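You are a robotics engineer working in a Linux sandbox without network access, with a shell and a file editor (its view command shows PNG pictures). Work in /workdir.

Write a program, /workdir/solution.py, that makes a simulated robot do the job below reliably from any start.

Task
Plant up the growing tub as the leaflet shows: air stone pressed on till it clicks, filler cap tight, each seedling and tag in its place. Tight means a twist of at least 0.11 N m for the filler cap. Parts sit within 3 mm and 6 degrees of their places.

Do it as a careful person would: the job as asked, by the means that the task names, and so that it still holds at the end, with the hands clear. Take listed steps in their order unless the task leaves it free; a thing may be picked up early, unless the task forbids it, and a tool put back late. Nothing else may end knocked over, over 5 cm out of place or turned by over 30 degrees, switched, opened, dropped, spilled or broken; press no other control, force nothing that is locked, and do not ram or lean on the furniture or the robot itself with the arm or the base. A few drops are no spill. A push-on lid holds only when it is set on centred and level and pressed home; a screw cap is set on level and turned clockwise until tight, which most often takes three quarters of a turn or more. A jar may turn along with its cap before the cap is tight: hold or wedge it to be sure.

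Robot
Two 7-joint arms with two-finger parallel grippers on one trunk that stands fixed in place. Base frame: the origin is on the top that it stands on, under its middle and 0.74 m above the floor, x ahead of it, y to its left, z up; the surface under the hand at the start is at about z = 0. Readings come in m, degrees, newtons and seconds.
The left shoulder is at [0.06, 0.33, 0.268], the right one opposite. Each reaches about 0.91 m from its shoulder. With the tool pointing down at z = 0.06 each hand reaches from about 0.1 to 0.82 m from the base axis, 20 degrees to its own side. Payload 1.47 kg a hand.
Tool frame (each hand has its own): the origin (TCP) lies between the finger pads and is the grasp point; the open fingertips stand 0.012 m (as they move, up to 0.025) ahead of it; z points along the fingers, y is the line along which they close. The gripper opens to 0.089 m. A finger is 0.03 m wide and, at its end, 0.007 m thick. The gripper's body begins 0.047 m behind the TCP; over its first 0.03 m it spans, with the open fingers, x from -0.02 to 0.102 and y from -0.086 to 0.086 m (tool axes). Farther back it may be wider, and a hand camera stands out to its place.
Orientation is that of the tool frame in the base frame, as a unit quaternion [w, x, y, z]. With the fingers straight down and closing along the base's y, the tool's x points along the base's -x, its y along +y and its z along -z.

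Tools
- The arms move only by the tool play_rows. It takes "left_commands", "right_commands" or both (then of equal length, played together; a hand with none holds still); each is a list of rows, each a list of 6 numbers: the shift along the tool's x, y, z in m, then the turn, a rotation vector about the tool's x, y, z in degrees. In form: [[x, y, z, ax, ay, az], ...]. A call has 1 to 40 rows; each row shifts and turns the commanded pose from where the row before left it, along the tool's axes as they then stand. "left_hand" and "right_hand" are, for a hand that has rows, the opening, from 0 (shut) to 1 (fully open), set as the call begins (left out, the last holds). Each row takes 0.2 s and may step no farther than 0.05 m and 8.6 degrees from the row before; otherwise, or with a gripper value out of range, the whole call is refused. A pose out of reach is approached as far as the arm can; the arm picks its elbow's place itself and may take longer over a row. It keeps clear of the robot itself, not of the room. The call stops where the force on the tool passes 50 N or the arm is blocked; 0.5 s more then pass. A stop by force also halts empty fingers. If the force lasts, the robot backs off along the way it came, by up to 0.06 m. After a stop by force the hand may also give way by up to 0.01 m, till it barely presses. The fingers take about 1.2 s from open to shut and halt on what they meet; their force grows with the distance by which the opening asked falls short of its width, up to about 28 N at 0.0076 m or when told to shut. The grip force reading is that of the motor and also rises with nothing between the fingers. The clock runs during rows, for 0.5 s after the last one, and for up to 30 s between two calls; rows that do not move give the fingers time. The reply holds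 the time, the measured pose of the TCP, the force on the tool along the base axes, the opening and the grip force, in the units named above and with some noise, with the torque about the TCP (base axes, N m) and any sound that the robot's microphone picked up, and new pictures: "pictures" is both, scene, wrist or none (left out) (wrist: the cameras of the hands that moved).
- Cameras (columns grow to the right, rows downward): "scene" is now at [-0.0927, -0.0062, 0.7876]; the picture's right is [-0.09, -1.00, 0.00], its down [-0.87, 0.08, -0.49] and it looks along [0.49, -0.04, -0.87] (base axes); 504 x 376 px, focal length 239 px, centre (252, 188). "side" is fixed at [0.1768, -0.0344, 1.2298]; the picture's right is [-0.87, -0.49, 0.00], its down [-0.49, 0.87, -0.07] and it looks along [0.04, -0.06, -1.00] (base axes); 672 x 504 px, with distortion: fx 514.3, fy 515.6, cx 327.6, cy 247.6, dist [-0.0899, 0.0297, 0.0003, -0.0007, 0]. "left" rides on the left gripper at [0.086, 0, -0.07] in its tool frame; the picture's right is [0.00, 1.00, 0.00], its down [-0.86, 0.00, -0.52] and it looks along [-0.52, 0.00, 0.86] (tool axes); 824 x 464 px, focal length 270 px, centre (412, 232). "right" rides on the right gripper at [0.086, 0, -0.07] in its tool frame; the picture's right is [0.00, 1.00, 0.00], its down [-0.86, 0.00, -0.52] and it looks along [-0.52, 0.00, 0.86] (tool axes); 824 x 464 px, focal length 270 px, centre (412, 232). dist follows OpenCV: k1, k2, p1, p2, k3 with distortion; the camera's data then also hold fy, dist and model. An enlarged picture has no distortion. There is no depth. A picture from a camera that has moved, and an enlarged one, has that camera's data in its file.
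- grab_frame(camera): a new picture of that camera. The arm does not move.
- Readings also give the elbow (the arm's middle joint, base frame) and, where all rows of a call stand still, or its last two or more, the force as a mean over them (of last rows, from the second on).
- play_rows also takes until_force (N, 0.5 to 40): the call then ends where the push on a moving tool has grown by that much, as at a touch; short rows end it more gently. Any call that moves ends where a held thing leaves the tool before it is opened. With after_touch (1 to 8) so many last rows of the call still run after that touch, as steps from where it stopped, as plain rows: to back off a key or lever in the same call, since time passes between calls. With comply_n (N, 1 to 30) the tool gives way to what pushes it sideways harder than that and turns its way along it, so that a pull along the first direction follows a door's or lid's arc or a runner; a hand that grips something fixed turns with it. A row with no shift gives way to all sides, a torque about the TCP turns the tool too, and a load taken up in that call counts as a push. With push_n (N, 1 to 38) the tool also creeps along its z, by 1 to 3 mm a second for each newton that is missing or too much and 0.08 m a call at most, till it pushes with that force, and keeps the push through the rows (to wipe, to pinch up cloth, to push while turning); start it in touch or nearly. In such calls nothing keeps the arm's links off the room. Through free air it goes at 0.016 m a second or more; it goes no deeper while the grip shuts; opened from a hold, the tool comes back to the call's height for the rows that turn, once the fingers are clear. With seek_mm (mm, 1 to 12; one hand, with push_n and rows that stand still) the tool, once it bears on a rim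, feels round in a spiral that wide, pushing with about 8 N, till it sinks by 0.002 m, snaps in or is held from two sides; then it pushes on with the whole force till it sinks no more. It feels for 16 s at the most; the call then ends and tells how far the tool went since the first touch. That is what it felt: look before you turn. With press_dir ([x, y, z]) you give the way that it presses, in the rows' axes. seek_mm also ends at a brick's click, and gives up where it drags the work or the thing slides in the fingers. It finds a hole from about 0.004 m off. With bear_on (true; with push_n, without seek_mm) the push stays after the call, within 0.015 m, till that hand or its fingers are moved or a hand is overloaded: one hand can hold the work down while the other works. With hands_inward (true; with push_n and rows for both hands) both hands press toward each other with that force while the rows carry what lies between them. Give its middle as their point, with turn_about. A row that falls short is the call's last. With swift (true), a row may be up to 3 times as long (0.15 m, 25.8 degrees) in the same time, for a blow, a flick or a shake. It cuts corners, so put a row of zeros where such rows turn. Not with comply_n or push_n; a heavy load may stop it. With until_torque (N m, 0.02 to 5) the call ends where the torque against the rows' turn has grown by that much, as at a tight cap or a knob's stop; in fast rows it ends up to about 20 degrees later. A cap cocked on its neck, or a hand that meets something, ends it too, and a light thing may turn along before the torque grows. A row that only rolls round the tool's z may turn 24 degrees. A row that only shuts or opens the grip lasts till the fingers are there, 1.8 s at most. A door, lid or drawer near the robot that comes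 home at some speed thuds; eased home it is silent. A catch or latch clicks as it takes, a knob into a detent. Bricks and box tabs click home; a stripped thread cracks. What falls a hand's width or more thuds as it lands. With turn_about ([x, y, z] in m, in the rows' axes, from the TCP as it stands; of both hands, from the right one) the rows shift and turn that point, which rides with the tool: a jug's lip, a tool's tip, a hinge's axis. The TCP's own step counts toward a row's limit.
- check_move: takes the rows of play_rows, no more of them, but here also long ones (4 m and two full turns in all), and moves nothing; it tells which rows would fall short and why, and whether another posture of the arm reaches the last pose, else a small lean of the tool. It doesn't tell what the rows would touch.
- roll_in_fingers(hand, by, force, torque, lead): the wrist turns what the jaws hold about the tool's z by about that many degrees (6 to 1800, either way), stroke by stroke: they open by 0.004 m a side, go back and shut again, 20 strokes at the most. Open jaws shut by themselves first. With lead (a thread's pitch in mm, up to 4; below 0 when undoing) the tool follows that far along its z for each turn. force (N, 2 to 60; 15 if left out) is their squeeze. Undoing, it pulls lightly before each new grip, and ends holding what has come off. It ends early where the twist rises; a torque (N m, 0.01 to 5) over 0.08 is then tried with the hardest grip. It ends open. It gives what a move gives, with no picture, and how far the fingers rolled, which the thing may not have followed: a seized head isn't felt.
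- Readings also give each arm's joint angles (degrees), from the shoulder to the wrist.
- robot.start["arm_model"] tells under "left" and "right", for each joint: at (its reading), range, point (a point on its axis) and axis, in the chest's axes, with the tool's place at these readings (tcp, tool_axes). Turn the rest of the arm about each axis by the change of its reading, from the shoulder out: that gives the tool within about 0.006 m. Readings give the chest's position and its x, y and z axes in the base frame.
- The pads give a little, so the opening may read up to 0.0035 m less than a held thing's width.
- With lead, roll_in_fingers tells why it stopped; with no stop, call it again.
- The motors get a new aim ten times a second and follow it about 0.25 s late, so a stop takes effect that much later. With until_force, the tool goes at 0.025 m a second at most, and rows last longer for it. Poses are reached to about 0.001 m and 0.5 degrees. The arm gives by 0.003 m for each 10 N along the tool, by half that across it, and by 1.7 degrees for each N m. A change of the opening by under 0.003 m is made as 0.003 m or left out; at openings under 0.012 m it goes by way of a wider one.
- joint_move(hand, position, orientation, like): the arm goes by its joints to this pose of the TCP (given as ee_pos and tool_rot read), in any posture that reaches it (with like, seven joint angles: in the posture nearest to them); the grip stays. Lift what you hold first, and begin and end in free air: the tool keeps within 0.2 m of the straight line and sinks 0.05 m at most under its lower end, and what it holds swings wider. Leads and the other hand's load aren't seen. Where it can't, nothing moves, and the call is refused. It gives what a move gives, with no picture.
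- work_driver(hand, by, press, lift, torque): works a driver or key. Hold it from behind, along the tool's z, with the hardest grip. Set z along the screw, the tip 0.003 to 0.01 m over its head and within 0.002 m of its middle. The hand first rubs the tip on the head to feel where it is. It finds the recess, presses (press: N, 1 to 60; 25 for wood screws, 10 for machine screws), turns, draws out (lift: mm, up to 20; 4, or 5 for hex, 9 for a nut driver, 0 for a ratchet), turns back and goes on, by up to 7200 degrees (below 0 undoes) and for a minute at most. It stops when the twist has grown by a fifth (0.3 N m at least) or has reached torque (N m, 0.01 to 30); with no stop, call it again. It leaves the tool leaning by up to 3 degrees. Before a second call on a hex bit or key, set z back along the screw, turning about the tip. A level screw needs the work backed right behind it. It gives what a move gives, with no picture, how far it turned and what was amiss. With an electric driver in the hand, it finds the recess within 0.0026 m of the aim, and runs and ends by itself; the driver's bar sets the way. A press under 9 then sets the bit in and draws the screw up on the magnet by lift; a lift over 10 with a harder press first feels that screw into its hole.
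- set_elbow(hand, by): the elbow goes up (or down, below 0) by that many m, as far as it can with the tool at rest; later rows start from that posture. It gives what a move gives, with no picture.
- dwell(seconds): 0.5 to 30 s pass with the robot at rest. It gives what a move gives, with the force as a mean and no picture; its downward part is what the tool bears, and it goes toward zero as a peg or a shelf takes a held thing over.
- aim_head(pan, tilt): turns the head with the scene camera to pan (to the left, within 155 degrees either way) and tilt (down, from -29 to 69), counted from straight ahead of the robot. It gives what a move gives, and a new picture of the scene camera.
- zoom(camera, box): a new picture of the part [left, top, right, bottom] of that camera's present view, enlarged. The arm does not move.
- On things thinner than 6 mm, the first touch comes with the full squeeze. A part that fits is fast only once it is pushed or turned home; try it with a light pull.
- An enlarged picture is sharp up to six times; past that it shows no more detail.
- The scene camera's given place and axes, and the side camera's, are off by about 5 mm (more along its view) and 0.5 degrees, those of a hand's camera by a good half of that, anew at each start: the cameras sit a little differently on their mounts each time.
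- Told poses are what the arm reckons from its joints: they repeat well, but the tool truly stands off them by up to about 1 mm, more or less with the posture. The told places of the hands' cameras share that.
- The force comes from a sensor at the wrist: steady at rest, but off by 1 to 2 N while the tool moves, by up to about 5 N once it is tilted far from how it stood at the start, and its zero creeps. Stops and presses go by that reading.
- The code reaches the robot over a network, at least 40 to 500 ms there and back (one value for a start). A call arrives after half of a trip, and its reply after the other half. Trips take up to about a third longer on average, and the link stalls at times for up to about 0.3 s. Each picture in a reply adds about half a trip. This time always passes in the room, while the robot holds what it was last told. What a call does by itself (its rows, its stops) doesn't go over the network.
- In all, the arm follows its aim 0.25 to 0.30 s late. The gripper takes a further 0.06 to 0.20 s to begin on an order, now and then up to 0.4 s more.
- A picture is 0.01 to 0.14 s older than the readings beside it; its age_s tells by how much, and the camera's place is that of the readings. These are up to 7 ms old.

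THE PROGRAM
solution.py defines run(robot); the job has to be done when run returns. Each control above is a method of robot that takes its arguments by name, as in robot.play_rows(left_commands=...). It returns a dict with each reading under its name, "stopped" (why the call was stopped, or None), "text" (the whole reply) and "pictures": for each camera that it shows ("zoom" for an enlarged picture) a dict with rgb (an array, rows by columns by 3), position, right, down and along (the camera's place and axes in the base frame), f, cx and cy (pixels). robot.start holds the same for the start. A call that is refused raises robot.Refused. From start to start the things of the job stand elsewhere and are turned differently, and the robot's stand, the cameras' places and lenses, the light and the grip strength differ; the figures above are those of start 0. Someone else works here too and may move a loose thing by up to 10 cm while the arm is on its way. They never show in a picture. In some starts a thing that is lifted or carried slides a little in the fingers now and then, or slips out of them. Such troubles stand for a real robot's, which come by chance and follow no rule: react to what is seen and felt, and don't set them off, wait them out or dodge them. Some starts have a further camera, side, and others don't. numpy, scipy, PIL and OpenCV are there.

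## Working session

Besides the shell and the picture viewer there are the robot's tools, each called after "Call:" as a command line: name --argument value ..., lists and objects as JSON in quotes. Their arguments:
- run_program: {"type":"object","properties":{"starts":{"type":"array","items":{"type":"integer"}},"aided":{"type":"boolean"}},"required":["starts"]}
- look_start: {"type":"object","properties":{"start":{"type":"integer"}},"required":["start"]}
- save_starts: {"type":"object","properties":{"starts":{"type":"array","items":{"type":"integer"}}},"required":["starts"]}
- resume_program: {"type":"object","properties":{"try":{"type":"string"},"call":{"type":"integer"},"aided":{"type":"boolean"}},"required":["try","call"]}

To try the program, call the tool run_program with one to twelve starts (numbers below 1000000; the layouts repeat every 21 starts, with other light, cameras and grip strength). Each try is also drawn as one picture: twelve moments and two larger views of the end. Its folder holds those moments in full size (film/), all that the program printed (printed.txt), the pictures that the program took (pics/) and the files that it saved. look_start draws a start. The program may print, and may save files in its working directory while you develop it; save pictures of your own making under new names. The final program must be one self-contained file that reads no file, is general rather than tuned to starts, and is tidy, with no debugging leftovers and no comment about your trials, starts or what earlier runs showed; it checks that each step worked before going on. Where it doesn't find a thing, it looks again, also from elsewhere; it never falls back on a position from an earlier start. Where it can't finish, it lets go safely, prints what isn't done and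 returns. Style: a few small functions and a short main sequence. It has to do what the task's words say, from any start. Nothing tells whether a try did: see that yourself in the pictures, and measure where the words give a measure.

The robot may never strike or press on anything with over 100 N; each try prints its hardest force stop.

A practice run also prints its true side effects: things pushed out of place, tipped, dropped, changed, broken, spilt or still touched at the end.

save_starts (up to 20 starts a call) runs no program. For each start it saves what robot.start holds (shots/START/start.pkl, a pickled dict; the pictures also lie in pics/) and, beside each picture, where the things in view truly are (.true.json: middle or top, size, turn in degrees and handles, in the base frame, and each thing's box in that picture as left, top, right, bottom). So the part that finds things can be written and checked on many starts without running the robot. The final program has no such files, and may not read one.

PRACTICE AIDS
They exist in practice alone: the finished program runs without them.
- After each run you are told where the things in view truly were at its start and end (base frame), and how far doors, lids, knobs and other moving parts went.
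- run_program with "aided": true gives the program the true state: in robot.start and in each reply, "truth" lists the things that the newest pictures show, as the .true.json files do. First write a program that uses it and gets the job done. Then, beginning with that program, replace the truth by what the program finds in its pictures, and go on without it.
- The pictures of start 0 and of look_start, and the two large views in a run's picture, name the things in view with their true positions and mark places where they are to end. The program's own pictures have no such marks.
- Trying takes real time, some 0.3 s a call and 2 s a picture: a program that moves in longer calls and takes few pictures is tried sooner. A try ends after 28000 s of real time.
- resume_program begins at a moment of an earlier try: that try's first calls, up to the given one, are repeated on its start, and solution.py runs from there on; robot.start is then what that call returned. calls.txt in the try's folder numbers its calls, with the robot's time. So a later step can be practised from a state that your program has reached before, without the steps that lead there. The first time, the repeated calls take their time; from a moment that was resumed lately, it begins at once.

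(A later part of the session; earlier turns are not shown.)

```bash
cd /workdir; wc -l src/*.py tmp/dbg.py; cat build.sh; cat src/a_head.py src/b_kinds.py src/c_arm.py
```

```text
  135 src/a_head.py
  140 src/b_kinds.py
  174 src/c_arm.py
  152 src/d_view.py
  150 src/e_room.py
  186 src/f_plan.py
  245 src/g_find.py
  246 src/h_steps.py
   68 tmp/dbg.py
 1496 total
cd /workdir; cat src/*.py tmp/dbg.py > solution.py; python3 -m py_compile solution.py && wc -l solution.py
"""Plant up the growing tub: air stone, lid, filler cap, net pots, seedlings and tags.

Lengths are in metres, angles in degrees, and poses are 4 x 4 matrices in the base frame.
"""
import itertools
import warnings
from collections import Counter
from contextlib import suppress
from dataclasses import dataclass, replace

import cv2
import numpy as np
from numpy.linalg import inv, norm
from scipy.linalg import null_space
from scipy.optimize import least_squares
from scipy.sparse.csgraph import dijkstra
from scipy.spatial.transform import Rotation


class Setback(Exception):
    """A step did not work out as planned."""


class Refusal(Setback):
    """The robot would not make a move."""


# ---------------------------------------------------------------- geometry

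def pose(x=0.0, y=0.0, z=0.0, yaw=0.0, pitch=0.0, roll=0.0):
    T = np.eye(4)
    T[:3, :3] = Rotation.from_euler("ZYX", [yaw, pitch, roll], degrees=True).as_matrix()
    T[:3, 3] = x, y, z
    return T


def moved(T, points):
    return points @ np.swapaxes(T[..., :3, :3], -1, -2) + T[..., None, :3, 3]


def at_height(T, z):
    T = T.copy()
    T[..., 2, 3] = z
    return T


def unit(vectors):
    return vectors / norm(vectors, axis=-1, keepdims=True).clip(1e-12)


def heading(vector):
    return np.degrees(np.arctan2(vector[..., 1], vector[..., 0]))


def wrapped(angle, period=360):
    return (angle + period / 2) % period - period / 2


def apart(A, B):
    """Distance between two poses, seen from above."""
    return norm(A[:2, 3] - B[:2, 3])


def tilt(T):
    return np.degrees(np.arccos(np.clip(T[2, 2], -1, 1)))


def ring(radius, z, x=0.0, y=0.0, count=40):
    a = np.linspace(0, 2 * np.pi, count, endpoint=False)
    return np.c_[x + radius * np.cos(a), y + radius * np.sin(a), np.full(count, z)]


def slab(half_x, half_y, *heights, x=0.0, y=0.0):
    corners = itertools.product((x - half_x, x + half_x), (y - half_y, y + half_y), heights)
    return np.array(list(corners))


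def block(T, half_x, half_y, top, radius=0.0, x=0.0, y=0.0):
    """An upright obstacle: a rectangle in the frame T, grown by a radius."""
    centre = (T @ pose(x, y))[:3, 3]
    return [centre[0], centre[1], np.radians(heading(T[:3, 0])), half_x, half_y, radius, centre[2] + top]


def clearance(centres, radii, blocks):
    """Least distance from each set of spheres to the blocks."""
    x, y, turn, half_x, half_y, radius, top = np.array(blocks, np.float32).T
    c = centres.astype(np.float32)[..., None]
    dx, dy = c[..., 0, :] - x, c[..., 1, :] - y
    u = np.abs(dx * np.cos(turn) + dy * np.sin(turn)) - half_x
    v = np.abs(dy * np.cos(turn) - dx * np.sin(turn)) - half_y
    side = np.hypot(u.clip(0), v.clip(0)) + np.maximum(u, v).clip(None, 0) - radius
    above = c[..., 2, :] - top
    distance = np.hypot(side.clip(0), above.clip(0)) + np.maximum(side, above).clip(None, 0)
    return (distance.min(-1) - radii).min(-1)


def spacing(centres, radii, other_centres, other_radii):
    """Least distance between two sets of spheres, for each posture."""
    return (norm(centres[:, :, None] - other_centres[:, None], axis=-1) - other_radii - radii[:, None]).min((1, 2))


def ground_gap(places, blocks):
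    """How far each place is from the nearest block, seen from above."""
    return clearance(places[:, None] * [1, 1, 0] - [0, 0, 1], 0, blocks)


def silhouette(body, eye, count):
    """Points spread along the outline that an eye sees of a body of convex pieces, and their tangents."""
    pieces = body.reshape(-1, *body.shape[-2:])
    back = unit(unit(eye - pieces).mean((0, 1)))
    across = null_space([back])[:, 0]

    def flat(points):
        return (points - eye) @ np.c_[across, np.cross(back, across)] / ((eye - points) @ back)[:, None]

    hulls = [piece[cv2.convexHull(np.float32(flat(piece)), returnPoints=False)[:, 0]] for piece in pieces]
    corners, sides = np.vstack(hulls), np.vstack([np.roll(hull, -1, 0) - hull for hull in hulls])
    ends = np.cumsum(norm(sides, axis=1))
    way = (np.arange(count) + 0.5) / count * ends[-1]
    side = np.searchsorted(ends, way)
    tangents = unit(sides[side])
    points = corners[side] + sides[side] - tangents * (ends[side] - way)[:, None]
    bare = np.ones(count, bool)
    for hull in hulls:
        inward = unit(np.cross(hull - eye, hull - np.roll(hull, -1, 0)))
        bare &= ((points - eye) @ inward.T).min(1) < 1e-4
    return points[bare], tangents[bare]


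def rim(shape, width, count=24):
    """Pairs of points just inside and just outside a shape's outline."""
    places, tangents = silhouette(shape, np.array([0, 0, 99]), count)
    outward = np.cross(tangents, [0, 0, 1])
    inside = places - min(width, np.ptp(places, axis=0)[:2].min() / 2) * outward
    return np.stack([inside, inside + 2 * width * outward], 1)


# ---------------------------------------------------------------- the parts

@dataclass(eq=False)
class Kind:
    """What is known of a part, in its own frame (origin under its middle).

    mark: how to spot it from above: hue, height, contrast and the point pairs that show it.
    outlines: convex bodies, each with the hue in which it stands out.
    solids: the arguments of block() that cover it.
    yaws: the turns in which it looks different.
    width, grip_height: where the fingertips take it.
    rests: the tilts at which it can come to rest.
    sign: what tells its ends apart: a hue, points that show it and points that don't.
    """
    name: str
    mark: tuple
    outlines: list
    solids: list
    yaws: tuple = (0,)
    width: float = 0.0
    grip_height: float = 0.0
    rests: tuple = (0,)
    sign: tuple = None

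    @property
    def round(self):
        return len(self.yaws) == 1

    @property
    def height(self):
        return max(solid[2] for solid in self.solids)

    @property
    def radius(self):
        return norm(self.outlines[0][0][..., :2], axis=-1).max()


def turned(*profile):
    return np.vstack([ring(radius, z) for radius, z in profile])


CORNERS = list(itertools.product((1, -1), (1, -1)))
HOLES = [(0.066 * i, 0.043 * j) for i, j in CORNERS]
SLOTS = [(0.122 * i, 0.043 * j) for i, j in CORNERS]
HALF_TURN = tuple(range(0, 180, 4))
FRONT = rim(slab(0.21, 0.025, 0, y=0.017), 0.009, 48)
PLUG = [(turned((0.0145, 0.0043), (0.0172, 0.0442)), "dark")]
BLADE = [(np.array([slab(0.007, 0.0011, 0, 0.038), slab(0.015, 0.0011, 0.038, 0.068)]), None)]

TUB = Kind("tub", ("blue", 0.07, 0.25, rim(slab(0.147, 0.092, 0), 0.015, 36)),
           [(slab(0.145, 0.09, 0, 0.084), "blue"), (turned((0.0112, 0.006), (0.0112, 0.018)), "pale")],
           [(0.145, 0.09, 0.003)] + [(0.145, 0.003, 0.085, 0, 0, y) for y in (-0.087, 0.087)]
           + [(0.003, 0.09, 0.085, 0, x, 0) for x in (-0.142, 0.142)], HALF_TURN)
LID = Kind("lid", ("bright", 0.015, 0.3, np.vstack([rim(slab(0.145, 0.09, 0), 0.007, 28)]
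                                                   + [rim(ring(0.0223, 0, *hole), -0.007, 4) for hole in HOLES])),
           [(slab(0.145, 0.09, 0.014), "bright")] + [(ring(0.0223, 0.014, *hole), "dark") for hole in HOLES]
           + [(slab(0.0075, 0.0016, 0.029, x=x, y=y), "dark") for x, y in SLOTS],
           [(0.145, 0.09, 0), (0, 0, 0.04, 0.016)], HALF_TURN, 0.032, 0.02)
LEAFLET = Kind("leaflet", ("pale", 0.015, 0.2, FRONT[FRONT[:, 1, 1] < 0.04]),
               [(np.vstack([slab(0.21, 0, 0.004), slab(0.21, 0, 0.264, y=0.15)]), None)],
               [(0.212, 0.095 - y / 2, 1.73 * y + 0.035, 0, 0, 0.095 + y / 2) for y in np.arange(0, 0.15, 0.017)],
               tuple(range(-110, -69, 2)))
HOLDER = Kind("tag holder", ("bright", 0.015, 0.2, rim(slab(0.095, 0.0215, 0), 0.006, 32)),
              [(slab(0.095, 0.0215, 0.012), "bright")], [(0.095, 0.0215, 0.028)], HALF_TURN)
STONE = Kind("air stone", ("blue", 0.015, 0.5, rim(ring(0.0155, 0), 0.007)),
             [(turned((0.0144, 0), (0.0144, 0.028), (0.009, 0.031)), "blue")], [(0, 0, 0.03, 0.015)],
             (0,), 0.0285, 0.012, (0, 90, 180), ("dark", ring(0.002, 0), ring(0.009, 0)))
CAP = Kind("filler cap", ("red", 0.015, 0.6, rim(ring(0.02, 0), 0.006)),
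           [(turned((0.0197, 0.001), (0.0197, 0.0185)), "red")], [(0, 0, 0.018, 0.02)],
           (0,), 0.0396, 0.005, (0, 90, 180), ("dark", ring(0.014, 0), ring(0.018, 0)))
POT = Kind("net pot", ("dark", 0.03, 0.6, rim(ring(0.027, 0), 0.007)),
           [(np.array([turned((0.0165, 0), (0.022, 0.027)), turned((0.0256, 0.027), (0.0256, 0.0368))]), "dark")],
           [(0, 0, 0.036, 0.026)], (0,), 0.049, 0.027, (0, 74, 180))
GREEN, PURPLE = (Kind(f"{colour} seedling", (colour, 0.07, 0.17, rim(ring(0.018, 0), 0.011)), PLUG,
                      [(0, 0, 0.078, 0.019)], (0,), 0.0336, 0.032, (0, 86),
                      (colour, turned((0.009, 0.066), (0.009, 0.074)), ring(0.005, 0.02)))
                 for colour in ("green", "purple"))
ORANGE, WHITE = TAGS = [Kind(f"{colour} tag", (name, 0.053, 0.45, rim(slab(0.015, 0.0011, 0), 0.006)), BLADE,
                             [(0.015, 0.002, 0.068)], HALF_TURN, 0.0023, 0.048, (0, 90, 78))
                        for colour, name in (("orange", "red"), ("white", "bright"))]


def resting(kind):
    """For each way in which a part can rest: the kind with the mark that it then has, and its pose over the ground."""
    for angle in kind.rests:
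        tipped = pose(pitch=angle) @ pose(yaw=90 * (kind in TAGS and angle == 90))
        points = moved(tipped, kind.outlines[0][0]).reshape(-1, 3)
        frame = pose(*-points.mean(0)[:2], -points[:, 2].min()) @ tipped
        body, name = moved(frame, kind.outlines[0][0]), kind.outlines[0][1] or kind.mark[0]
        fallen = replace(kind, mark=(name, body[..., 2].mean(), 0.45, rim(body, 0.005)),
                         yaws=range(0, 360, 15) if angle < 180 else (0,))
        yield (fallen, frame) if angle else (kind, pose())


@dataclass(eq=False)
class Thing:
    """A part in the room, or a seat for one, placed relative to the thing that carries it."""
    kind: Kind
    offset: np.ndarray
    base: "Thing" = None
    away: bool = False
    mishaps: int = 0

    @property
    def pose(self):
        return self.base.pose @ self.offset if self.base else self.offset

    @property
    def middle(self):
        return (self.pose @ pose(z=self.kind.height / 2))[:3, 3]

    @property
    def body(self):
        return moved(self.pose, self.kind.outlines[0][0]).reshape(-1, 3)

    @property
    def upright(self):
        return tilt(self.pose) < 1

    @property
    def flat(self):
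        return self.kind in TAGS and abs(self.pose[2, 1]) > 0.7

    def spun(self, turn):
        """The same, turned about the vertical through its middle; for what nothing carries."""
        return replace(self, offset=pose(*self.middle, turn) @ pose(*-self.middle) @ self.offset)

    def fills(self, seat):
        off = self.middle - seat.middle
        return self.kind is seat.kind and not self.away and tilt(self.pose) < 6 and norm(off) < 0.004 and off[2] < 0.0015

    def blocks(self):
        if self.away or self.kind is POT and self.base:
            return []
        if self.upright:
            return [block(self.pose, *solid) for solid in self.kind.solids]
        centre, size, turn = cv2.minAreaRect(np.float32(self.body[:, :2]))
        return [block(pose(*centre, 0, turn), size[0] / 2, size[1] / 2, self.body[:, 2].max())]


# ---------------------------------------------------------------- arms

FULL_GAP = 0.089
HOVER = 0.25
TUCKED = ([-35, 0, 125, 0, 90], [-10, 0, 95, 0, 95])
EASY_RANGE = np.array([[-170, -110, -170, 15, -170, -90, -160], [170, 110, 170, 184, 170, 170, 160]])
STILL = [0.0] * 6
HAND_BODY = [(0.045, 0, -0.04, 0.016), (0.086, 0, -0.07, 0.027), (0.068, 0, -0.105, 0.03), (0.04, 0, -0.14, 0.035),
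             (0, 0, -0.14, 0.05)]


def tip_length(gap):
    """How far the fingertips stand ahead of the grasp point."""
    return np.sqrt(0.055 ** 2 - (gap / 2 - 0.01) ** 2) - 0.03


def finger_spheres(gap):
    """Rows of x, y, z and radius that cover the fingers, in the tool frame."""
    tip, half = tip_length(gap), gap / 2
    finger = [(x, half + 0.004, tip - 0.004, 0.005) for x in (-0.011, 0, 0.011)]
    finger += [(x, half + 0.007, tip - back, 0.009) for x in (-0.008, 0.008) for back in (0.017, 0.031)]
    finger += [(0, half + 0.008, tip - 0.05, 0.019), (0, 0.75 * half + 0.028, tip - 0.077, 0.026), (0, 0.03, -0.1, 0.042)]
    return np.array(finger + [(x, -y, z, r) for x, y, z, r in finger])


class Arm:
    """One arm: its kinematics, its latest readings and its basic moves."""

    def __init__(self, robot, side, readings):
        self.robot, self.side, self.readings = robot, side, readings
        model, chest = robot.start["arm_model"][side], np.array(robot.start["chest position"])
        self.zero, self.limits = np.array(model["at"]), np.array(model["range"])
        self.points = np.array(model["point"]) + chest
        self.axes = np.array(model["axis"]) / norm(model["axis"], axis=1)[:, None]
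        self.home = pose(*(model["tcp"] + chest))
        self.home[:3, :3] = Rotation.from_matrix(np.array(model["tool_axes"]).T).as_matrix()
        self.foot = pose(*self.points[0, :2])
        self.inward = -np.sign(self.foot[1, 3])
        self.rest = self.read("joint angles")
        self.links = self.cover_links()
        self.mount, self.grey, self.load, self.snags, self.clicked = np.zeros(6), np.zeros(3), [], [], False

    def cover_links(self):
        """For each link up to the wrist, rows of x, y, z and radius at the model's posture."""
        _, shoulder, top, elbow, _, wrist, flange = self.points
        up, out, bend = top - shoulder, -self.inward * self.axes, self.home[:3, 2]
        back = self.axes[4] * (self.axes[4] @ (elbow - wrist))
        links = [[(shoulder, 0.06)],
                 [(shoulder + share * up - 0.07 * out[1], 0.056) for share in (0, 0.17, 0.34)]
                 + [(shoulder + share * up, 0.056) for share in (0.45, 0.62, 0.8)],
                 [(elbow, 0.058), (elbow - 0.035 * out[3], 0.056), (shoulder + 0.92 * up, 0.056)]
                 + [(shoulder + 0.96 * up - 0.028 * out[3], 0.052)],
                 [(elbow + 0.068 * out[3], 0.067), ((elbow + wrist + 0.8 * back) / 2 + 0.068 * out[3], 0.06)]
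                 + [(wrist + 0.8 * back + 0.05 * out[3], 0.054)] + [(wrist + share * back, 0.052) for share in (0.75, 0.6, 0.45)],
                 [(wrist + share * back + side * out[5], 0.044) for share, side in ((0.35, 0.045), (0.18, 0.07), (0, 0.068))],
                 [(wrist, 0.056), (flange - 0.125 * bend, 0.052), (flange - 0.07 * bend, 0.052), (flange - 0.02 * bend, 0.052)]]
        return [np.array([[*centre, radius] for centre, radius in link]) for link in links]

    def read(self, name):
        return np.array(self.readings[f"{self.side}_{name}"], float)

    @property
    def tool(self):
        T = pose(*self.read("ee_pos"))
        T[:3, :3] = Rotation.from_quat(np.roll(self.read("tool_rot"), -1)).as_matrix()
        return T

    def frames(self, Q):
        """How each link has moved from the model's posture, for rows of joint angles."""
        turns = np.tile(np.eye(4), (7, len(Q), 1, 1))
        for turn, point, axis, angle in zip(turns, self.points, self.axes, (Q - self.zero).T):
            turn[:, :3, :3] = Rotation.from_rotvec(angle[:, None] * axis, degrees=True).as_matrix()
            turn[:, :3, 3] = point - turn[:, :3, :3] @ point
        return np.array(list(itertools.accumulate(turns, np.matmul)))

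    def forward(self, q):
        return self.frames(q[None])[6, 0] @ self.home

    def inverse(self, goals, Q):
        """Joint angles near Q for the goal poses, and whether each is reached."""
        for _ in range(25):
            frames = self.frames(Q).swapaxes(0, 1)
            T, axes = frames[:, 6] @ self.home, (frames[..., :3, :3] @ self.axes[..., None])[..., 0]
            places = moved(frames, self.points[:, None])[:, :, 0]
            turn = Rotation.from_matrix(goals[:, :3, :3] @ T[:, :3, :3].transpose(0, 2, 1)).as_rotvec()
            error = np.hstack([goals[:, :3, 3] - T[:, :3, 3], 0.3 * turn])
            J = np.concatenate([np.cross(axes, T[:, None, :3, 3] - places), 0.3 * axes], 2)
            damped = J.transpose(0, 2, 1) @ J + 1e-4 * np.eye(6)
            step = np.degrees(J @ np.linalg.solve(damped, error[..., None]))[..., 0]
            step /= np.maximum(1, np.abs(step).max(1) / 20)[:, None]
            Q = np.clip(Q + step, self.limits[:, 0] + 3, self.limits[:, 1] - 3)
        return Q, norm(error, axis=1) < 0.001

    def guess(self, goals, swing):
        """Elbow-up joint angles to start a search from, with the elbow swung aside."""
        bearing = heading(goals[:, :3, 3] - self.foot[:3, 3])
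        Q = np.tile([0.0, -30, 0, 140, 0, 70, 0], (len(goals), 1))
        Q[:, 0] = self.axes[0, 2] * bearing + swing
        Q[:, 2] -= swing
        Q[:, 6] = self.axes[0, 2] * wrapped(bearing - 90 - heading(goals[:, :3, 1]))
        return Q

    def spheres(self, Q, gap, load=()):
        """Spheres that cover the links, then the hand and a load: centres, radii, count of links."""
        frames, hand = self.frames(Q), np.vstack([finger_spheres(gap), HAND_BODY, *load])
        frames[6] = frames[6] @ self.home
        centres = [moved(frame, rows[:, :3]) for frame, rows in zip(frames, self.links + [hand])]
        radii = np.vstack(self.links + [hand])[:, 3]
        return np.concatenate(centres, 1), radii, len(radii) - len(hand)

    def call(self, control, **arguments):
        try:
            reply = getattr(self.robot, control)(**arguments)
        except self.robot.Refused as refusal:
            raise Refusal(f"the {self.side} arm refused a move: {refusal}") from refusal
        self.readings.update(reply)
        self.clicked |= "heard: snap" in reply["text"]
        if "left the tool" in str(reply.get("stopped")):
            raise Setback(f"something slipped out of the {self.side} hand")
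        return reply

    def play(self, rows, gap=None, **options):
        if gap is not None:
            options[f"{self.side}_hand"] = float(np.clip(gap / FULL_GAP, 0, 1))
        return self.call("play_rows", **{f"{self.side}_commands": rows}, **options)

    def slide(self, goal, step=0.04, **options):
        """Move the tool on a straight line."""
        start = self.tool
        shift = goal[:3, 3] - start[:3, 3]
        turn = Rotation.from_matrix(start[:3, :3].T @ goal[:3, :3]).as_rotvec(degrees=True)
        count = int(np.clip(np.ceil(max(norm(shift) / step, norm(turn) / 8)), 1, 39))
        frames = start[:3, :3] @ Rotation.from_rotvec(np.outer(np.arange(count), turn / count), True).as_matrix()
        rows = [[*map(float, R.T @ shift / count), *map(float, turn / count)] for R in frames]
        return self.play(rows + [STILL], **options)

    def lower(self, goal, gap=None, force=4, step=0.01):
        """Line up over a goal, then sink till it is reached or touched. Returns the height left."""
        self.slide(at_height(goal, self.tool[2, 3]), gap=gap)
        self.slide(goal, step, until_force=force)
        return self.tool[2, 3] - goal[2, 3]

    def reach(self, goal, gap=None):
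        """Sink to a goal in free air. A place where that fails is shunned from then on."""
        if self.lower(goal, gap) > 0.003:
            self.snags.append(goal)
            raise Setback(f"something is in the way of the {self.side} hand")

    def rise(self):
        """Go straight up to the height for travelling, gently at first."""
        for height, step in ((min(HOVER, self.tool[2, 3] + 0.03), 0.006), (HOVER, 0.025)):
            if height > self.tool[2, 3] + 0.002:
                self.slide(at_height(self.tool, height), step)

    def press(self, force, rows, **options):
        """Push straight down for the time of so many rows."""
        self.play([STILL] * rows, push_n=force, press_dir=(-self.tool[2, :3]).tolist(), **options)

    def let_go(self, gap):
        self.load = []
        if self.read("finger_gap") < gap:
            self.play([STILL] * 2, gap=gap)
        self.rise()

    def swing(self, q):
        """Move by the joints to a posture."""
        T = self.forward(q)
        quaternion = np.roll(Rotation.from_matrix(T[:3, :3]).as_quat(), 1)
        reply = self.call("joint_move", hand=self.side, position=T[:3, 3].tolist(),
                          orientation=quaternion.tolist(), like=q.tolist())
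        if reply["stopped"]:
            raise Setback(f"the {self.side} arm was stopped on its way")
```

```bash
cd /workdir; cat src/d_view.py src/e_room.py src/f_plan.py
```

```text
# ---------------------------------------------------------------- pictures

class View:
    """One picture of a hand camera, and how far away the robot itself blocks each pixel."""

    def __init__(self, arm, picture, spheres):
        self.arm, self.tool = arm, arm.tool
        self.told = pose(*picture["position"])
        self.told[:3, :3] = np.array([picture["right"], picture["down"], picture["along"]]).T
        self.focal, self.centre = picture["f"], np.array([picture["cx"], picture["cy"]]) - 0.5
        height, width = picture["rgb"].shape[:2]
        pixels = np.stack(np.meshgrid(np.arange(1.5, width, 4), np.arange(1.5, height, 4)), -1)
        rays = np.dstack([(pixels - self.centre) / self.focal, np.ones(pixels.shape[:2])])
        centres = moved(inv(self.camera()), spheres[:, :3])
        along = unit(rays) @ centres.T
        pierced = ((centres ** 2).sum(1) - along ** 2 < (spheres[:, 3] + 0.002) ** 2) & (along > 0)
        cover = cv2.resize(np.where(pierced, along, 9).min(2), (width, height), interpolation=cv2.INTER_NEAREST)
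        rgb = cv2.GaussianBlur(picture["rgb"].astype(np.float32), (0, 0), 0.8)
        self.layers, self.screens = np.dstack([np.log(rgb + 8), cover]).astype(np.float32), []

    def camera(self, mount=None):
        return self.told @ pose(*(self.arm.mount if mount is None else mount))

    def project(self, points, mount=None):
        camera = self.camera(mount)
        local = (points - camera[:3, 3]) @ camera[:3, :3]
        return local[..., :2] / local[..., 2:].clip(1e-3) * self.focal + self.centre

    def colours(self, points, nudge=0.0):
        """Log colours, relative to the bench's grey, for a 2-D array of points; NaN where unseen."""
        u, v = np.moveaxis(self.project(points) + nudge, -1, 0).astype(np.float32)
        seen = cv2.remap(self.layers, u, v, cv2.INTER_LINEAR, borderValue=(np.nan,) * 4)
        sight = self.told[:3, 3] - points
        open_view = seen[..., 3] > norm(sight, axis=-1) - 0.04
        if self.screens:
            steps = points[..., None, :] + unit(sight)[..., None, :] * np.arange(0.004, 0.14, 0.005)[:, None]
            open_view &= clearance(steps, 0, self.screens) > 0
        return np.where(open_view[..., None], seen[..., :3] - self.arm.grey, np.nan)


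HUES = {
    "bright": lambda r, g, b: (r + g + b) / 3,
    "dark": lambda r, g, b: -(r + g + b) / 3,
    "blue": lambda r, g, b: b - r,
    "pale": lambda r, g, b: r + g - b,
    "red": lambda r, g, b: r - np.maximum(g, b),
    "green": lambda r, g, b: g - np.maximum(r, b),
    "purple": lambda r, g, b: np.minimum(r, b) - g,
}


def hue(name, colours):
    return HUES[name](*np.moveaxis(colours, -1, 0))


def grid(centre, half_x, half_y, z, step=0.003):
    xs, ys = (c + np.arange(-half, half + step / 2, step) for c, half in zip(centre, (half_x, half_y)))
    return np.stack(np.meshgrid(xs, ys, [z], indexing="ij"), -1)[:, :, 0]


def mosaic(views, points):
    """The colours that the steeper views agree on."""
    layers = []
    for view in views:
        ray = points - view.told[:3, 3]
        steep = np.hypot(ray[..., 0], ray[..., 1]) < -1.2 * ray[..., 2]
        layers.append(np.where(steep[..., None], view.colours(points), np.nan))
    layers = np.sort(layers, axis=0)
    count = np.isfinite(layers).sum(0, keepdims=True)
    return sum(np.take_along_axis(layers, i.clip(0), 0)[0] for i in ((count - 1) // 2, count // 2)) / 2


def candidates(kind, views, centre, half_x, half_y, z, step=0.003):
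    """Poses at which the kind's mark shows in an area, best first, with their scores."""
    name, level, contrast, pairs = kind.mark
    points = grid(centre, half_x, half_y, z + level, step)
    image = np.pad(hue(name, mosaic(views, points)).astype(np.float32) / contrast, 90, constant_values=np.nan)
    rows, columns = points.shape[:2]
    best, best_yaw = np.full((rows, columns), -1.0), np.zeros((rows, columns))
    for yaw in kind.yaws:
        total, seen = np.zeros((2, rows, columns), np.float32)
        for pair in np.rint(moved(pose(yaw=yaw), pairs) / step).astype(int) + 90:
            inner, outer = (image[i:i + rows, j:j + columns] for i, j, _ in pair)
            rise = np.clip(inner - outer, -1, 1)
            total += np.where(np.isfinite(rise), rise, 0)
            seen += np.isfinite(rise)
        score = total / np.maximum(seen, 0.7 * len(pairs))
        best_yaw[score > best] = yaw
        best = np.maximum(best, score)
    best = cv2.GaussianBlur(best, (0, 0), 0.7)
    peaks = np.argwhere((best >= cv2.dilate(best, np.ones((11, 11)))) & (best > 0.25))
    found = [(best[i, j], pose(*points[i, j, :2], z, best_yaw[i, j])) for i, j in peaks]
    return sorted(found, key=lambda entry: -entry[0])


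def edges(view, body, name, reach):
    """Find the edges near a body's outline: outline points, pixels found, normals, pixel size."""
    count = int(np.clip(norm(np.ptp(body.reshape(-1, 3), axis=0)) / 0.0007, 24, 120))
    points, tangents = silhouette(body, view.camera()[:3, 3], count)
    pixel = norm(points - view.told[:3, 3], axis=1).min() / view.focal
    pixels = view.project(points)
    normals = unit(view.project(points + 1e-4 * tangents) - pixels)[:, ::-1] * [-1, 1]
    span = np.clip(np.ceil(reach / pixel), 2, 60)
    offsets = np.arange(-span - 2, span + 2.1, 0.5)
    colours = view.colours(points[:, None], offsets[:, None] * normals[:, None])
    seen = np.isfinite(colours).all((1, 2))
    steps = colours[seen, 1:-7] - colours[seen, 7:-1]
    slope = hue(name, steps) if name else norm(steps, axis=2)
    peak = (slope * (1 - 0.3 * (offsets[4:-4] / span) ** 2)).argmax(1)
    light = np.exp(2 * np.take_along_axis(colours[seen], (peak[:, None] + np.arange(9))[..., None], 1))
    gains = (np.diff(light, axis=1) * (light[:, -1:] - light[:, :1])).sum(2).clip(1e-12)
    shift = offsets[peak] + gains @ np.arange(0.25, 4, 0.5) / gains.sum(1)
    shift[slope.max(1) < 0.1] = 99
    return points[seen], pixels[seen] + shift[:, None] * normals[seen], normals[seen], pixel


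def fit(views, outlines, T, spread, reach=0.008, axes=None, calibrate=None):
    """Adjust a pose, within its spread along some axes, until the outlines lie on the pictures' edges.

    Returns the pose and, for each view, the share of the outlines that was found.
    With calibrate, the mount of that arm's camera is adjusted as well.
    """
    if not views:
        raise Setback("no camera gets a view of the place")
    if axes is None:
        axes = pose(*moved(T, outlines[0][0]).reshape(-1, 3).mean(0))
    scale = np.r_[spread, [0.003] * 3 + [0.4] * 3 if calibrate else [0] * 6]
    free, first, x = scale > 0, inv(axes) @ T, np.zeros(12)
    for reach in reach * np.array([1, 0.6, 0.3, 0.15, 0.1]):
        found = [(view, *edges(view, moved(T, body), name, reach)) for view in views for body, name in outlines]
        found = [(view, moved(inv(T), points), pixels, normals, max(1, 0.0003 / pixel, reach / pixel / 4))
                 for view, points, pixels, normals, pixel in found]

        def misfit(values):
            x[free] = values * scale[free]
            T = axes @ pose(*x[:6]) @ first
            return np.concatenate([((view.project(moved(T, points), x[6:] if calibrate else None) - pixels) * normals).sum(1) / noise
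                                   for view, points, pixels, normals, noise in found])

        def cost(values):
            error = misfit(values)
            return np.r_[np.sign(error) * np.sqrt(np.log1p(error ** 2)), values]

        error = misfit(least_squares(cost, x[free] / scale[free], max_nfev=12).x)
        T = axes @ pose(*x[:6]) @ first
        if calibrate:
            calibrate.mount = x[6:].copy()
    hits = np.split(np.abs(error) < 1.5, np.cumsum([len(entry[1]) for entry in found])[:-1])
    shares = np.reshape([hit.mean() if len(hit) > 10 else np.nan for hit in hits], (len(views), -1))
    return T, np.nan_to_num(np.nanmean(shares, 1))


# ---------------------------------------------------------------- the room

def bench_end(view):
    """Where the grey bench gives way to the warm floor, on the robot's right."""
    points = grid((0.5, -0.675), 0.2, 0.325, 0, 0.004)
    colours = view.colours(points)
    warmth = np.where(colours.max(2) > np.log(33), -hue("blue", colours), np.nan)
    fall = np.nan_to_num(np.clip(warmth[:, :-4] - warmth[:, 4:], -0.25, 0.25)).mean(0)
    return points[0, fall.argmax() + 2, 1]


class Room:
    """The arms, the things and the free space between them. One arm works while the other rests."""

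    def __init__(self, robot):
        readings = dict(robot.start)
        self.arms = [Arm(robot, side, readings) for side in ("left", "right")]
        self.end = bench_end(self.view(self.arms[1], robot.start["pictures"]["right"]))
        self.fixtures = [block(pose(0, self.end - 0.558), 2, 0.5, 2), block(pose(0.18, self.end - 0.13), 0.03, 0.1, 2, 0.012),
                         block(pose(-0.08), 0.03, 0, 1, 0.05), block(pose(-0.02), 0.06, 0, 0.08, 0.045),
                         block(pose(0.36, self.end + 1.62), 0.12, 0.5, 0.11),
                         block(pose(0.62, self.end + 1.8), 0.12, 0.5, 0.27)]
        self.fixtures += [block(arm.foot, 0, 0, 0.015, 0.066) for arm in self.arms]
        self.bench = (0.32, self.end + 0.56), 0.39, 0.58
        self.things, self.job, self.stands = [], [], []
        self.explored, self.rounds, self.random = False, itertools.count(), np.random.default_rng(0)

    def other(self, arm):
        return self.arms[arm is self.arms[0]]

    def all(self, *kinds):
        return [thing for thing in self.things if thing.kind in kinds]

    def blocks(self, without=None):
        if not self.explored:
            return self.fixtures + [block(pose(0.6), 0.1, 1, 0.27), block(pose(), 2, 2, 0.15)]
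        return self.fixtures + [solid for thing in self.things if thing is not without for solid in thing.blocks()]

    def ground(self, kind, place):
        """The height at which a part comes to rest at a place: on the bench, the tub or the lid."""
        tops = {TUB: 0.084} if kind is LID else {TUB: 0.006, LID: 0.014}
        return max([0] + [thing.pose[2, 3] + tops[thing.kind] for thing in self.all(*tops)
                          if (np.abs(moved(inv(thing.pose), place[None])[0, :2]) < (0.145, 0.09)).all()])

    def holds_up(self, kind, place, ground):
        """Whether a part at a place is still on the bench, and on the same ground."""
        centre, *halves = self.bench
        return bool(np.all(np.abs(place[:2] - centre) < np.subtract(halves, 0.04))) and self.ground(kind, place) == ground

    def vacant(self, thing):
        """The seats and stands that a thing fits into and that no other thing takes."""
        others = [other for other in self.things if other.kind.outlines is thing.kind.outlines and other is not thing]
        return [replace(seat, kind=thing.kind) for seat in self.job + self.stands
                if seat.kind.outlines is thing.kind.outlines and all(apart(seat.pose, o.pose) > 0.015 for o in others)]

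    def view(self, arm, picture):
        other = self.other(arm)
        centres, radii, _ = other.spheres(other.read("joint angles")[None], other.read("finger_gap"))
        fingers = finger_spheres(arm.read("finger_gap"))
        columns = [(*a.foot[:2, 3], z, 0.05) for a in self.arms for z in np.arange(0.03, 0.25, 0.05)]
        return View(arm, picture, np.vstack([np.c_[centres[0], radii], columns,
                                             np.c_[moved(arm.tool, fingers[:, :3]), fingers[:, 3]]]))

    def look(self, arm):
        return self.view(arm, arm.call("grab_frame", camera=arm.side)["pictures"][arm.side])

    def margin(self, arm, Q, gap, without=None, load=()):
        """The free space around the arm in each posture: to the room, the other arm, itself and the bench."""
        centres, radii, links = arm.spheres(Q, gap, load)
        other = self.other(arm)
        theirs, their_radii, _ = other.spheres(other.rest[None], FULL_GAP)
        columns = [block(arm.foot, 0, 0, 0.34, 0.06), block(other.foot, 0, 0, 0.25, 0.052)]
        upper, wrist, lowest = slice(7), slice(links - 4, None), centres[..., 2] - radii
        margins = [clearance(centres, radii, self.blocks(without)),
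                   spacing(centres, radii, theirs, their_radii) - 0.06,
                   spacing(centres[:, wrist], radii[wrist], centres[:, upper], radii[upper]),
                   clearance(centres[:, links:], radii[links:].clip(0.025), columns),
                   lowest[:, radii > 0.02].min(1) - 0.004]
        return np.where(lowest.min(1) > -0.002, np.min(margins, 0), -1)

    def toll(self, arm, leg, ends):
        """What it costs that a leg leaves little room. Near the ends of the way, their own room is enough."""
        Q = np.linspace(*leg, 2 + int(np.ptp(leg, axis=0).max() / 2.5))
        space = self.margin(arm, np.vstack([ends, Q]), arm.read("finger_gap"), load=arm.load)
        wanted = (space[:2] - 0.004 + 0.0004 * np.abs(Q[:, None] - ends).max(2)).min(1).clip(None, 0.011)
        return 2e4 * max(0, np.max(wanted - space[2:])) if np.all(space[2:] > wanted.clip(None, -0.003)) else np.inf

    def route(self, arm, goal, refused):
        """The postures on a short and free way to a goal, drawing the hand in between if need be."""
        ends = np.array([arm.read("joint angles"), goal])
        vias = np.array([np.r_[turn, tuck, roll] for tuck in (*TUCKED, *ends[:, 1:6])
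                         for turn in (*ends[:, 0], 25) for roll in ends[:, 6]])
        strays = self.random.choice(np.vstack([vias, *[ends] * 8]), 90) + self.random.normal(0, 12, (90, 7))
        vias = np.vstack([vias, strays.clip(*EASY_RANGE)])
        stops = np.vstack([ends, vias[self.margin(arm, vias, FULL_GAP, load=arm.load) > 0.004][:60]])
        costs, checked = 80 + np.abs(stops[:, None] - stops).max(2), set()
        for leg in refused:
            costs[np.ix_(*(np.abs(stops - end).max(1) < 5 for end in leg))] = np.inf
        while (onward := dijkstra(costs.T, indices=1, return_predecessors=True)[1])[0] >= 0:
            way = [0]
            while way[-1] != 1:
                way.append(onward[way[-1]])
            fresh = set(zip(way, way[1:])) - checked
            if not fresh:
                return stops[way[1:]]
            for leg in fresh:
                costs[leg] += self.toll(arm, stops[list(leg)], ends)
            checked |= fresh
        raise Setback(f"there is no free way for the {arm.side} arm")

    def travel(self, arm, goal):
        """Go to a posture, by another way if the robot refuses one. A goal that fails is shunned from then on."""
        self.rest(self.other(arm))
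        refused = []
        arm.snags.append(arm.forward(goal))
        for _ in range(4):
            try:
                for posture in self.route(arm, goal, refused):
                    arm.swing(posture)
                return arm.snags.pop()
            except Refusal:
                refused.append(np.array([arm.read("joint angles"), posture]))
        raise Setback(f"the {arm.side} arm finds no way there")

    def rest(self, arm):
        if np.abs(arm.read("joint angles") - arm.rest).max() > 5:
            self.travel(arm, arm.rest)

    def lookouts(self, arm, bearings):
        """High postures that look down on the bench at these bearings, counted inward."""
        postures = []
        for bearing in bearings:
            goals = np.array([arm.foot @ pose(yaw=bearing * arm.inward) @ pose(reach, 0, 0.43, 0, -lean, 180)
                              for reach, lean in ((0.38, 20), (0.42, 10), (0.46, 0))])
            Q, reached = arm.inverse(goals, arm.guess(goals, 0))
            postures += list(Q[reached & (self.margin(arm, Q, FULL_GAP) > 0.01)][:1])
        return postures

    def make_way(self):
        """Raise both hands and give each arm a resting place at its own side."""
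        for arm in self.arms:
            raised = arm.tool
            raised[1:3, 3] = np.maximum(raised[1:3, 3], [self.end + 0.1, 0.38])
            arm.slide(raised)
            arm.rest = arm.read("joint angles")
        for arm in self.arms:
            arm.rest = self.lookouts(arm, range(-50, 30, 10))[0]
            self.rest(arm)


# ---------------------------------------------------------------- planning

AMPLE = 0.012
WIDE, NARROW = 0.026, 0.013
TURNS = np.arange(0, 360, 15)
SWINGS = (0, -25, 25, -50, 50, -85, 85)
LEANS = (0, 12, -12, 24, -24, 36, -36, -42, 48, 58, 70)


@dataclass
class Carry:
    """One way to take a thing to a seat: the grip in the thing's frame and the postures above both ends."""
    score: float
    arm: Arm
    grip: np.ndarray
    width: float
    gap: float
    first: np.ndarray
    last: np.ndarray
    seat: Thing


def grips(room, source, lean, seat):
    """Tool poses on a part with level jaws and a lean, the fingertips clear of the ground; and its width."""
    kind, holds = source.kind, []
    tips = slab(0.015, kind.width / 2 + 0.015, tip_length(kind.width))
    floors = [(source.pose, room.ground(kind, source.middle) + 0.003)]
    floors += [(pose(), kind.grip_height if seat.base else 0.005)] * int(seat.upright)
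    for turn in TURNS[::12] if kind in TAGS else TURNS:
        up = (source.pose @ pose(yaw=turn))[2, :3]
        grip = pose(0, 0, kind.grip_height + 0.006, turn, np.degrees(np.arctan2(up[0], up[2])) - lean, 180)
        grip = grip @ pose(z=0.008 - tip_length(kind.width))
        for frame, floor in floors:
            grip[:3, 3] += frame[2, :3] * max(0, floor - moved(frame @ grip, tips)[:, 2].min())
        if abs(up[1]) < 0.2 and (grip[2, 2] < 0.03 or not seat.upright):
            holds.append(grip)
    return np.array(holds), kind.width


def end_grips(room, source, lean, seat):
    """The same for a cylinder that lies on its side and is taken by its two ends."""
    kind = source.kind
    centre = inv(source.pose) @ pose(*source.middle, heading(source.pose[:3, 2]))
    holds = [centre @ pose(0, 0, 0, turn, -lean, 180) @ pose(0.006, 0, -tip_length(kind.height))
             for turn in (90, -90) if kind in (STONE, CAP) and abs(source.pose[2, 2]) < 0.2 and not seat.upright]
    return np.array(holds), kind.height


def edge_grips(room, source, lean, seat):
    """The same for a tag that lies flat: a corner of each fingertip comes down beside its head."""
    place, width = (source.pose @ pose(z=0.056))[:2, 3], 2 * source.kind.radius
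    head = inv(source.pose) @ pose(*place, room.ground(source.kind, source.middle), heading(source.pose[:3, 2]))
    holds = [head @ pose(0, 0, 0, turn, -lean, 180) @ pose(0.015 * np.sign(lean), 0, -tip_length(width))
             for turn in (0, 180) if source.flat and 0 < abs(lean) < 40]
    return np.array(holds), width


def stances(room, arm, tools, gap, without=None):
    """For each tool pose, the best posture above it and a score for the free space on the way down."""
    swings = np.repeat(SWINGS, len(tools))
    low = np.tile(tools, (len(SWINGS), 1, 1))
    high = at_height(low, HOVER)
    above, reached = arm.inverse(high, arm.guess(high, swings))
    below, also_reached = arm.inverse(low, above)
    space = np.where(reached & also_reached, AMPLE, -1)
    for Q in (above, below):
        spare = np.minimum(Q - EASY_RANGE[0], EASY_RANGE[1] - Q).min(1)
        space = np.minimum.reduce([space, room.margin(arm, Q, gap, without), spare * 0.001])
    score = np.where(space > -0.003, np.minimum(space, 3 * space - 0.01), -1)
    for snag in arm.snags:
        near = norm(low[:, :2, 3] - snag[:2, 3], axis=1) < 0.03
        score -= near * np.where((low[:, :3, :3] * snag[:3, :3]).sum((1, 2)) > 2.9, 0.008, 0.0015)
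    score -= 4e-5 * np.abs(swings) + 1e-5 * np.abs(above[:, 6])
    best = score.reshape(len(SWINGS), -1).argmax(0) * len(tools) + np.arange(len(tools))
    return above[best], score[best]


def ways_round(seat, grip):
    """The turns of a seat in which a gripped thing can be set on it, from above and with level jaws."""
    seats = [replace(seat, offset=seat.offset @ pose(yaw=turn)) for turn in (TURNS if seat.kind.round else TURNS[::12])]
    seats = [seat for seat in seats if abs((seat.pose @ grip)[2, 1]) < 0.2 and (seat.pose @ grip)[2, 2] < 0.03]
    return seats if seat.upright else [seat.spun(turn) for seat in seats for turn in TURNS]


def best_carry(room, thing, source, seat, leans, known):
    """The best single carry of a thing from a source to a seat, with either arm. Known stances are reused."""
    best = Carry(-1, *[None] * 7)
    for style, play, lean, arm in itertools.product((grips, end_grips, edge_grips), (WIDE, NARROW), leans, room.arms):
        cost = 1e-3 * abs(lean) ** 0.4 + 0.003 * (play == NARROW) + 0.003 * (style is end_grips)
        if best.score > AMPLE - cost or max(apart(arm.foot, source.pose), apart(arm.foot, seat.pose)) > 0.85:
            continue
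        holds, width = style(room, source, lean, seat)
        key = source, arm, play, holds.tobytes()
        if key not in known:
            known[key] = stances(room, arm, source.pose @ holds, width + play, thing) if len(holds) else (holds, holds)
        first, taking = known[key]
        for i in np.argsort(-taking)[:2 - source.upright if thing.kind.round else 6]:
            seats = ways_round(seat, holds[i]) if 1.1 * taking[i] + 0.1 * AMPLE - cost > best.score else []
            if seats:
                last, setting = stances(room, arm, np.array([s.pose @ holds[i] for s in seats]), width + NARROW, thing)
                j = setting.argmax()
                score = min(taking[i], setting[j]) + 0.1 * (taking[i] + setting[j]) - cost
                if score > best.score:
                    best = Carry(score, arm, holds[i], width, width + play, first[i], last[j], seats[j])
    return best


def stopovers(room, thing, goal):
    """Free seats where a thing can be set down to be taken anew, handiest first."""
    kind = thing.kind
    stands = [seat for seat in room.vacant(thing) if min(apart(seat.pose, T) for T in (goal, thing.pose)) > 0.02]
    if not (kind.round or thing.flat):
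        return stands
    places = grid((0.35, room.end + 0.58), 0.25, 0.5, 0, 0.025).reshape(-1, 3)
    space = ground_gap(places, room.blocks(thing)) - kind.radius
    reach = np.min([np.abs(norm(places - arm.foot[:3, 3], axis=1) - 0.4) for arm in room.arms], 0)
    worth = np.minimum(space, 0.06) - 0.15 * norm(places - (thing.pose + goal)[:3, 3] / 2, axis=1)
    worth[(space < 0.02) | (reach > 0.22)] = -1
    spots = []
    while len(spots) < 16 and worth.max() > -1:
        spots.append(pose(*places[worth.argmax()]))
        worth[norm(places - spots[-1][:3, 3], axis=1) < 0.07] = -1
    standing = stands if thing.flat else [Thing(kind, spot) for spot in spots]
    lying = pose(z=0.001) @ list(resting(kind))[1][1]
    return standing + [Thing(kind, spot @ lying) for spot in spots if not thing.upright]


def plan(room, thing, seat):
    """The next carry that brings a thing nearer to its seat: straight there, or to a stopover."""
    kind, known = thing.kind, {}
    last_leans = LEANS if kind in TAGS else LEANS[:1] if kind is CAP else LEANS[:3]
    ready = kind in TAGS or (room.ground(kind, thing.middle) == 0 if kind is LID else thing.upright)
    best = best_carry(room, thing, thing, seat, last_leans * int(ready), known)
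    for stopover in stopovers(room, thing, seat.pose):
        if best.score > 0.006:
            break
        carry = best_carry(room, thing, thing, stopover, LEANS, known)
        if carry.score > best.score:
            righted = Thing(kind, pose(*stopover.middle[:2]))
            after = (seat, last_leans) if stopover.upright or kind in TAGS else (righted, LEANS)
            carry.score = min(carry.score, best_carry(room, thing, carry.seat, *after, known).score - 0.003)
            best = max(best, carry, key=lambda option: option.score)
    return best


def ways_out(room, thing):
    """The shifts that bring a thing farther from its neighbours and the arms' feet, each with its gain."""
    ground = room.ground(thing.kind, thing.middle)
    walls = [solid for solid in room.blocks(thing) if solid[-1] > ground + 0.005]
    shunned = walls + [block(arm.foot, 0, 0, 0, 0.13) for arm in room.arms]
    outline = silhouette(thing.body, thing.middle + [0, 0, 99], 16)[0]
    for way in ring(1, 0, count=48):
        shifts = np.outer(np.arange(0, 0.16, 0.01), way)
        gaps, space = (np.array([ground_gap(outline + shift, blocks).min() for shift in shifts]) for blocks in (walls, shunned))
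        free = (gaps > min(gaps[0], 0.004) - 0.002) & [room.holds_up(thing.kind, thing.middle + shift, ground) for shift in shifts]
        gains = np.minimum.accumulate(free) * (space.clip(None, 0.06) - space[0] - 0.1 * norm(shifts, axis=1))
        if gains.max() > 0.008:
            yield gains.max(), shifts[gains.argmax()]


def plan_shove(room, thing):
    """The best of many ways to push a thing into the open with shut fingers: arm, posture, tool pose and shift."""
    hand, tips, options = np.vstack([finger_spheres(0), HAND_BODY]), slab(0.015, 0.007, tip_length(0)), []
    for gain, shift in ways_out(room, thing):
        behind = pose(*thing.middle[:2], thing.body[:, 2].min(), heading(shift))
        behind = behind @ pose(moved(inv(behind), thing.body)[:, 0].min(), 0, min(0.006, 0.3 * np.ptp(thing.body[:, 2])))
        draws = room.random.uniform([-0.028, -0.007, -45, -45, 0], [-0.01, 0.007, 45, 45, 4], (300, 5))
        tools = np.array([behind @ pose(x, y, 0, 0, pitch, roll) @ pose(0, 0, tip_length(0), 90 * int(turn), 0, 180)
                          for x, y, pitch, roll, turn in draws])
        tools[:, 2, 3] += behind[2, 3] - moved(tools, tips)[..., 2].min(1)
        space = np.min([clearance(moved(tools, hand[:, :3]) + share * shift, hand[:, 3], room.blocks(thing if share else None))
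                        for share in (0, 0.25, 0.5, 0.75, 1)], 0)
        worth = gain - 2e-4 * (norm(draws[:, 2:4], axis=1) + draws[:, 2].clip(0)) - np.abs(draws[:, 1]) + 5 * space.clip(None, 0.005)
        options += [(worth[i], tools[i], shift) for i in np.argsort(-worth)[:25] if space[i] > -0.001]
    best, best_shove = -0.5, None
    for arm in room.arms if options else ():
        worth, tools, shifts = map(np.array, zip(*sorted(options, key=lambda option: -option[0])[:300]))
        postures, first = stances(room, arm, tools, 0)
        last = stances(room, arm, np.array([pose(*shift) for shift in shifts]) @ tools, 0, thing)[1]
        worth += np.minimum(first, last)
        if worth.max() > best:
            i = worth.argmax()
            best, best_shove = worth[i], (arm, postures[i], tools[i], shifts[i])
    return best_shove
```

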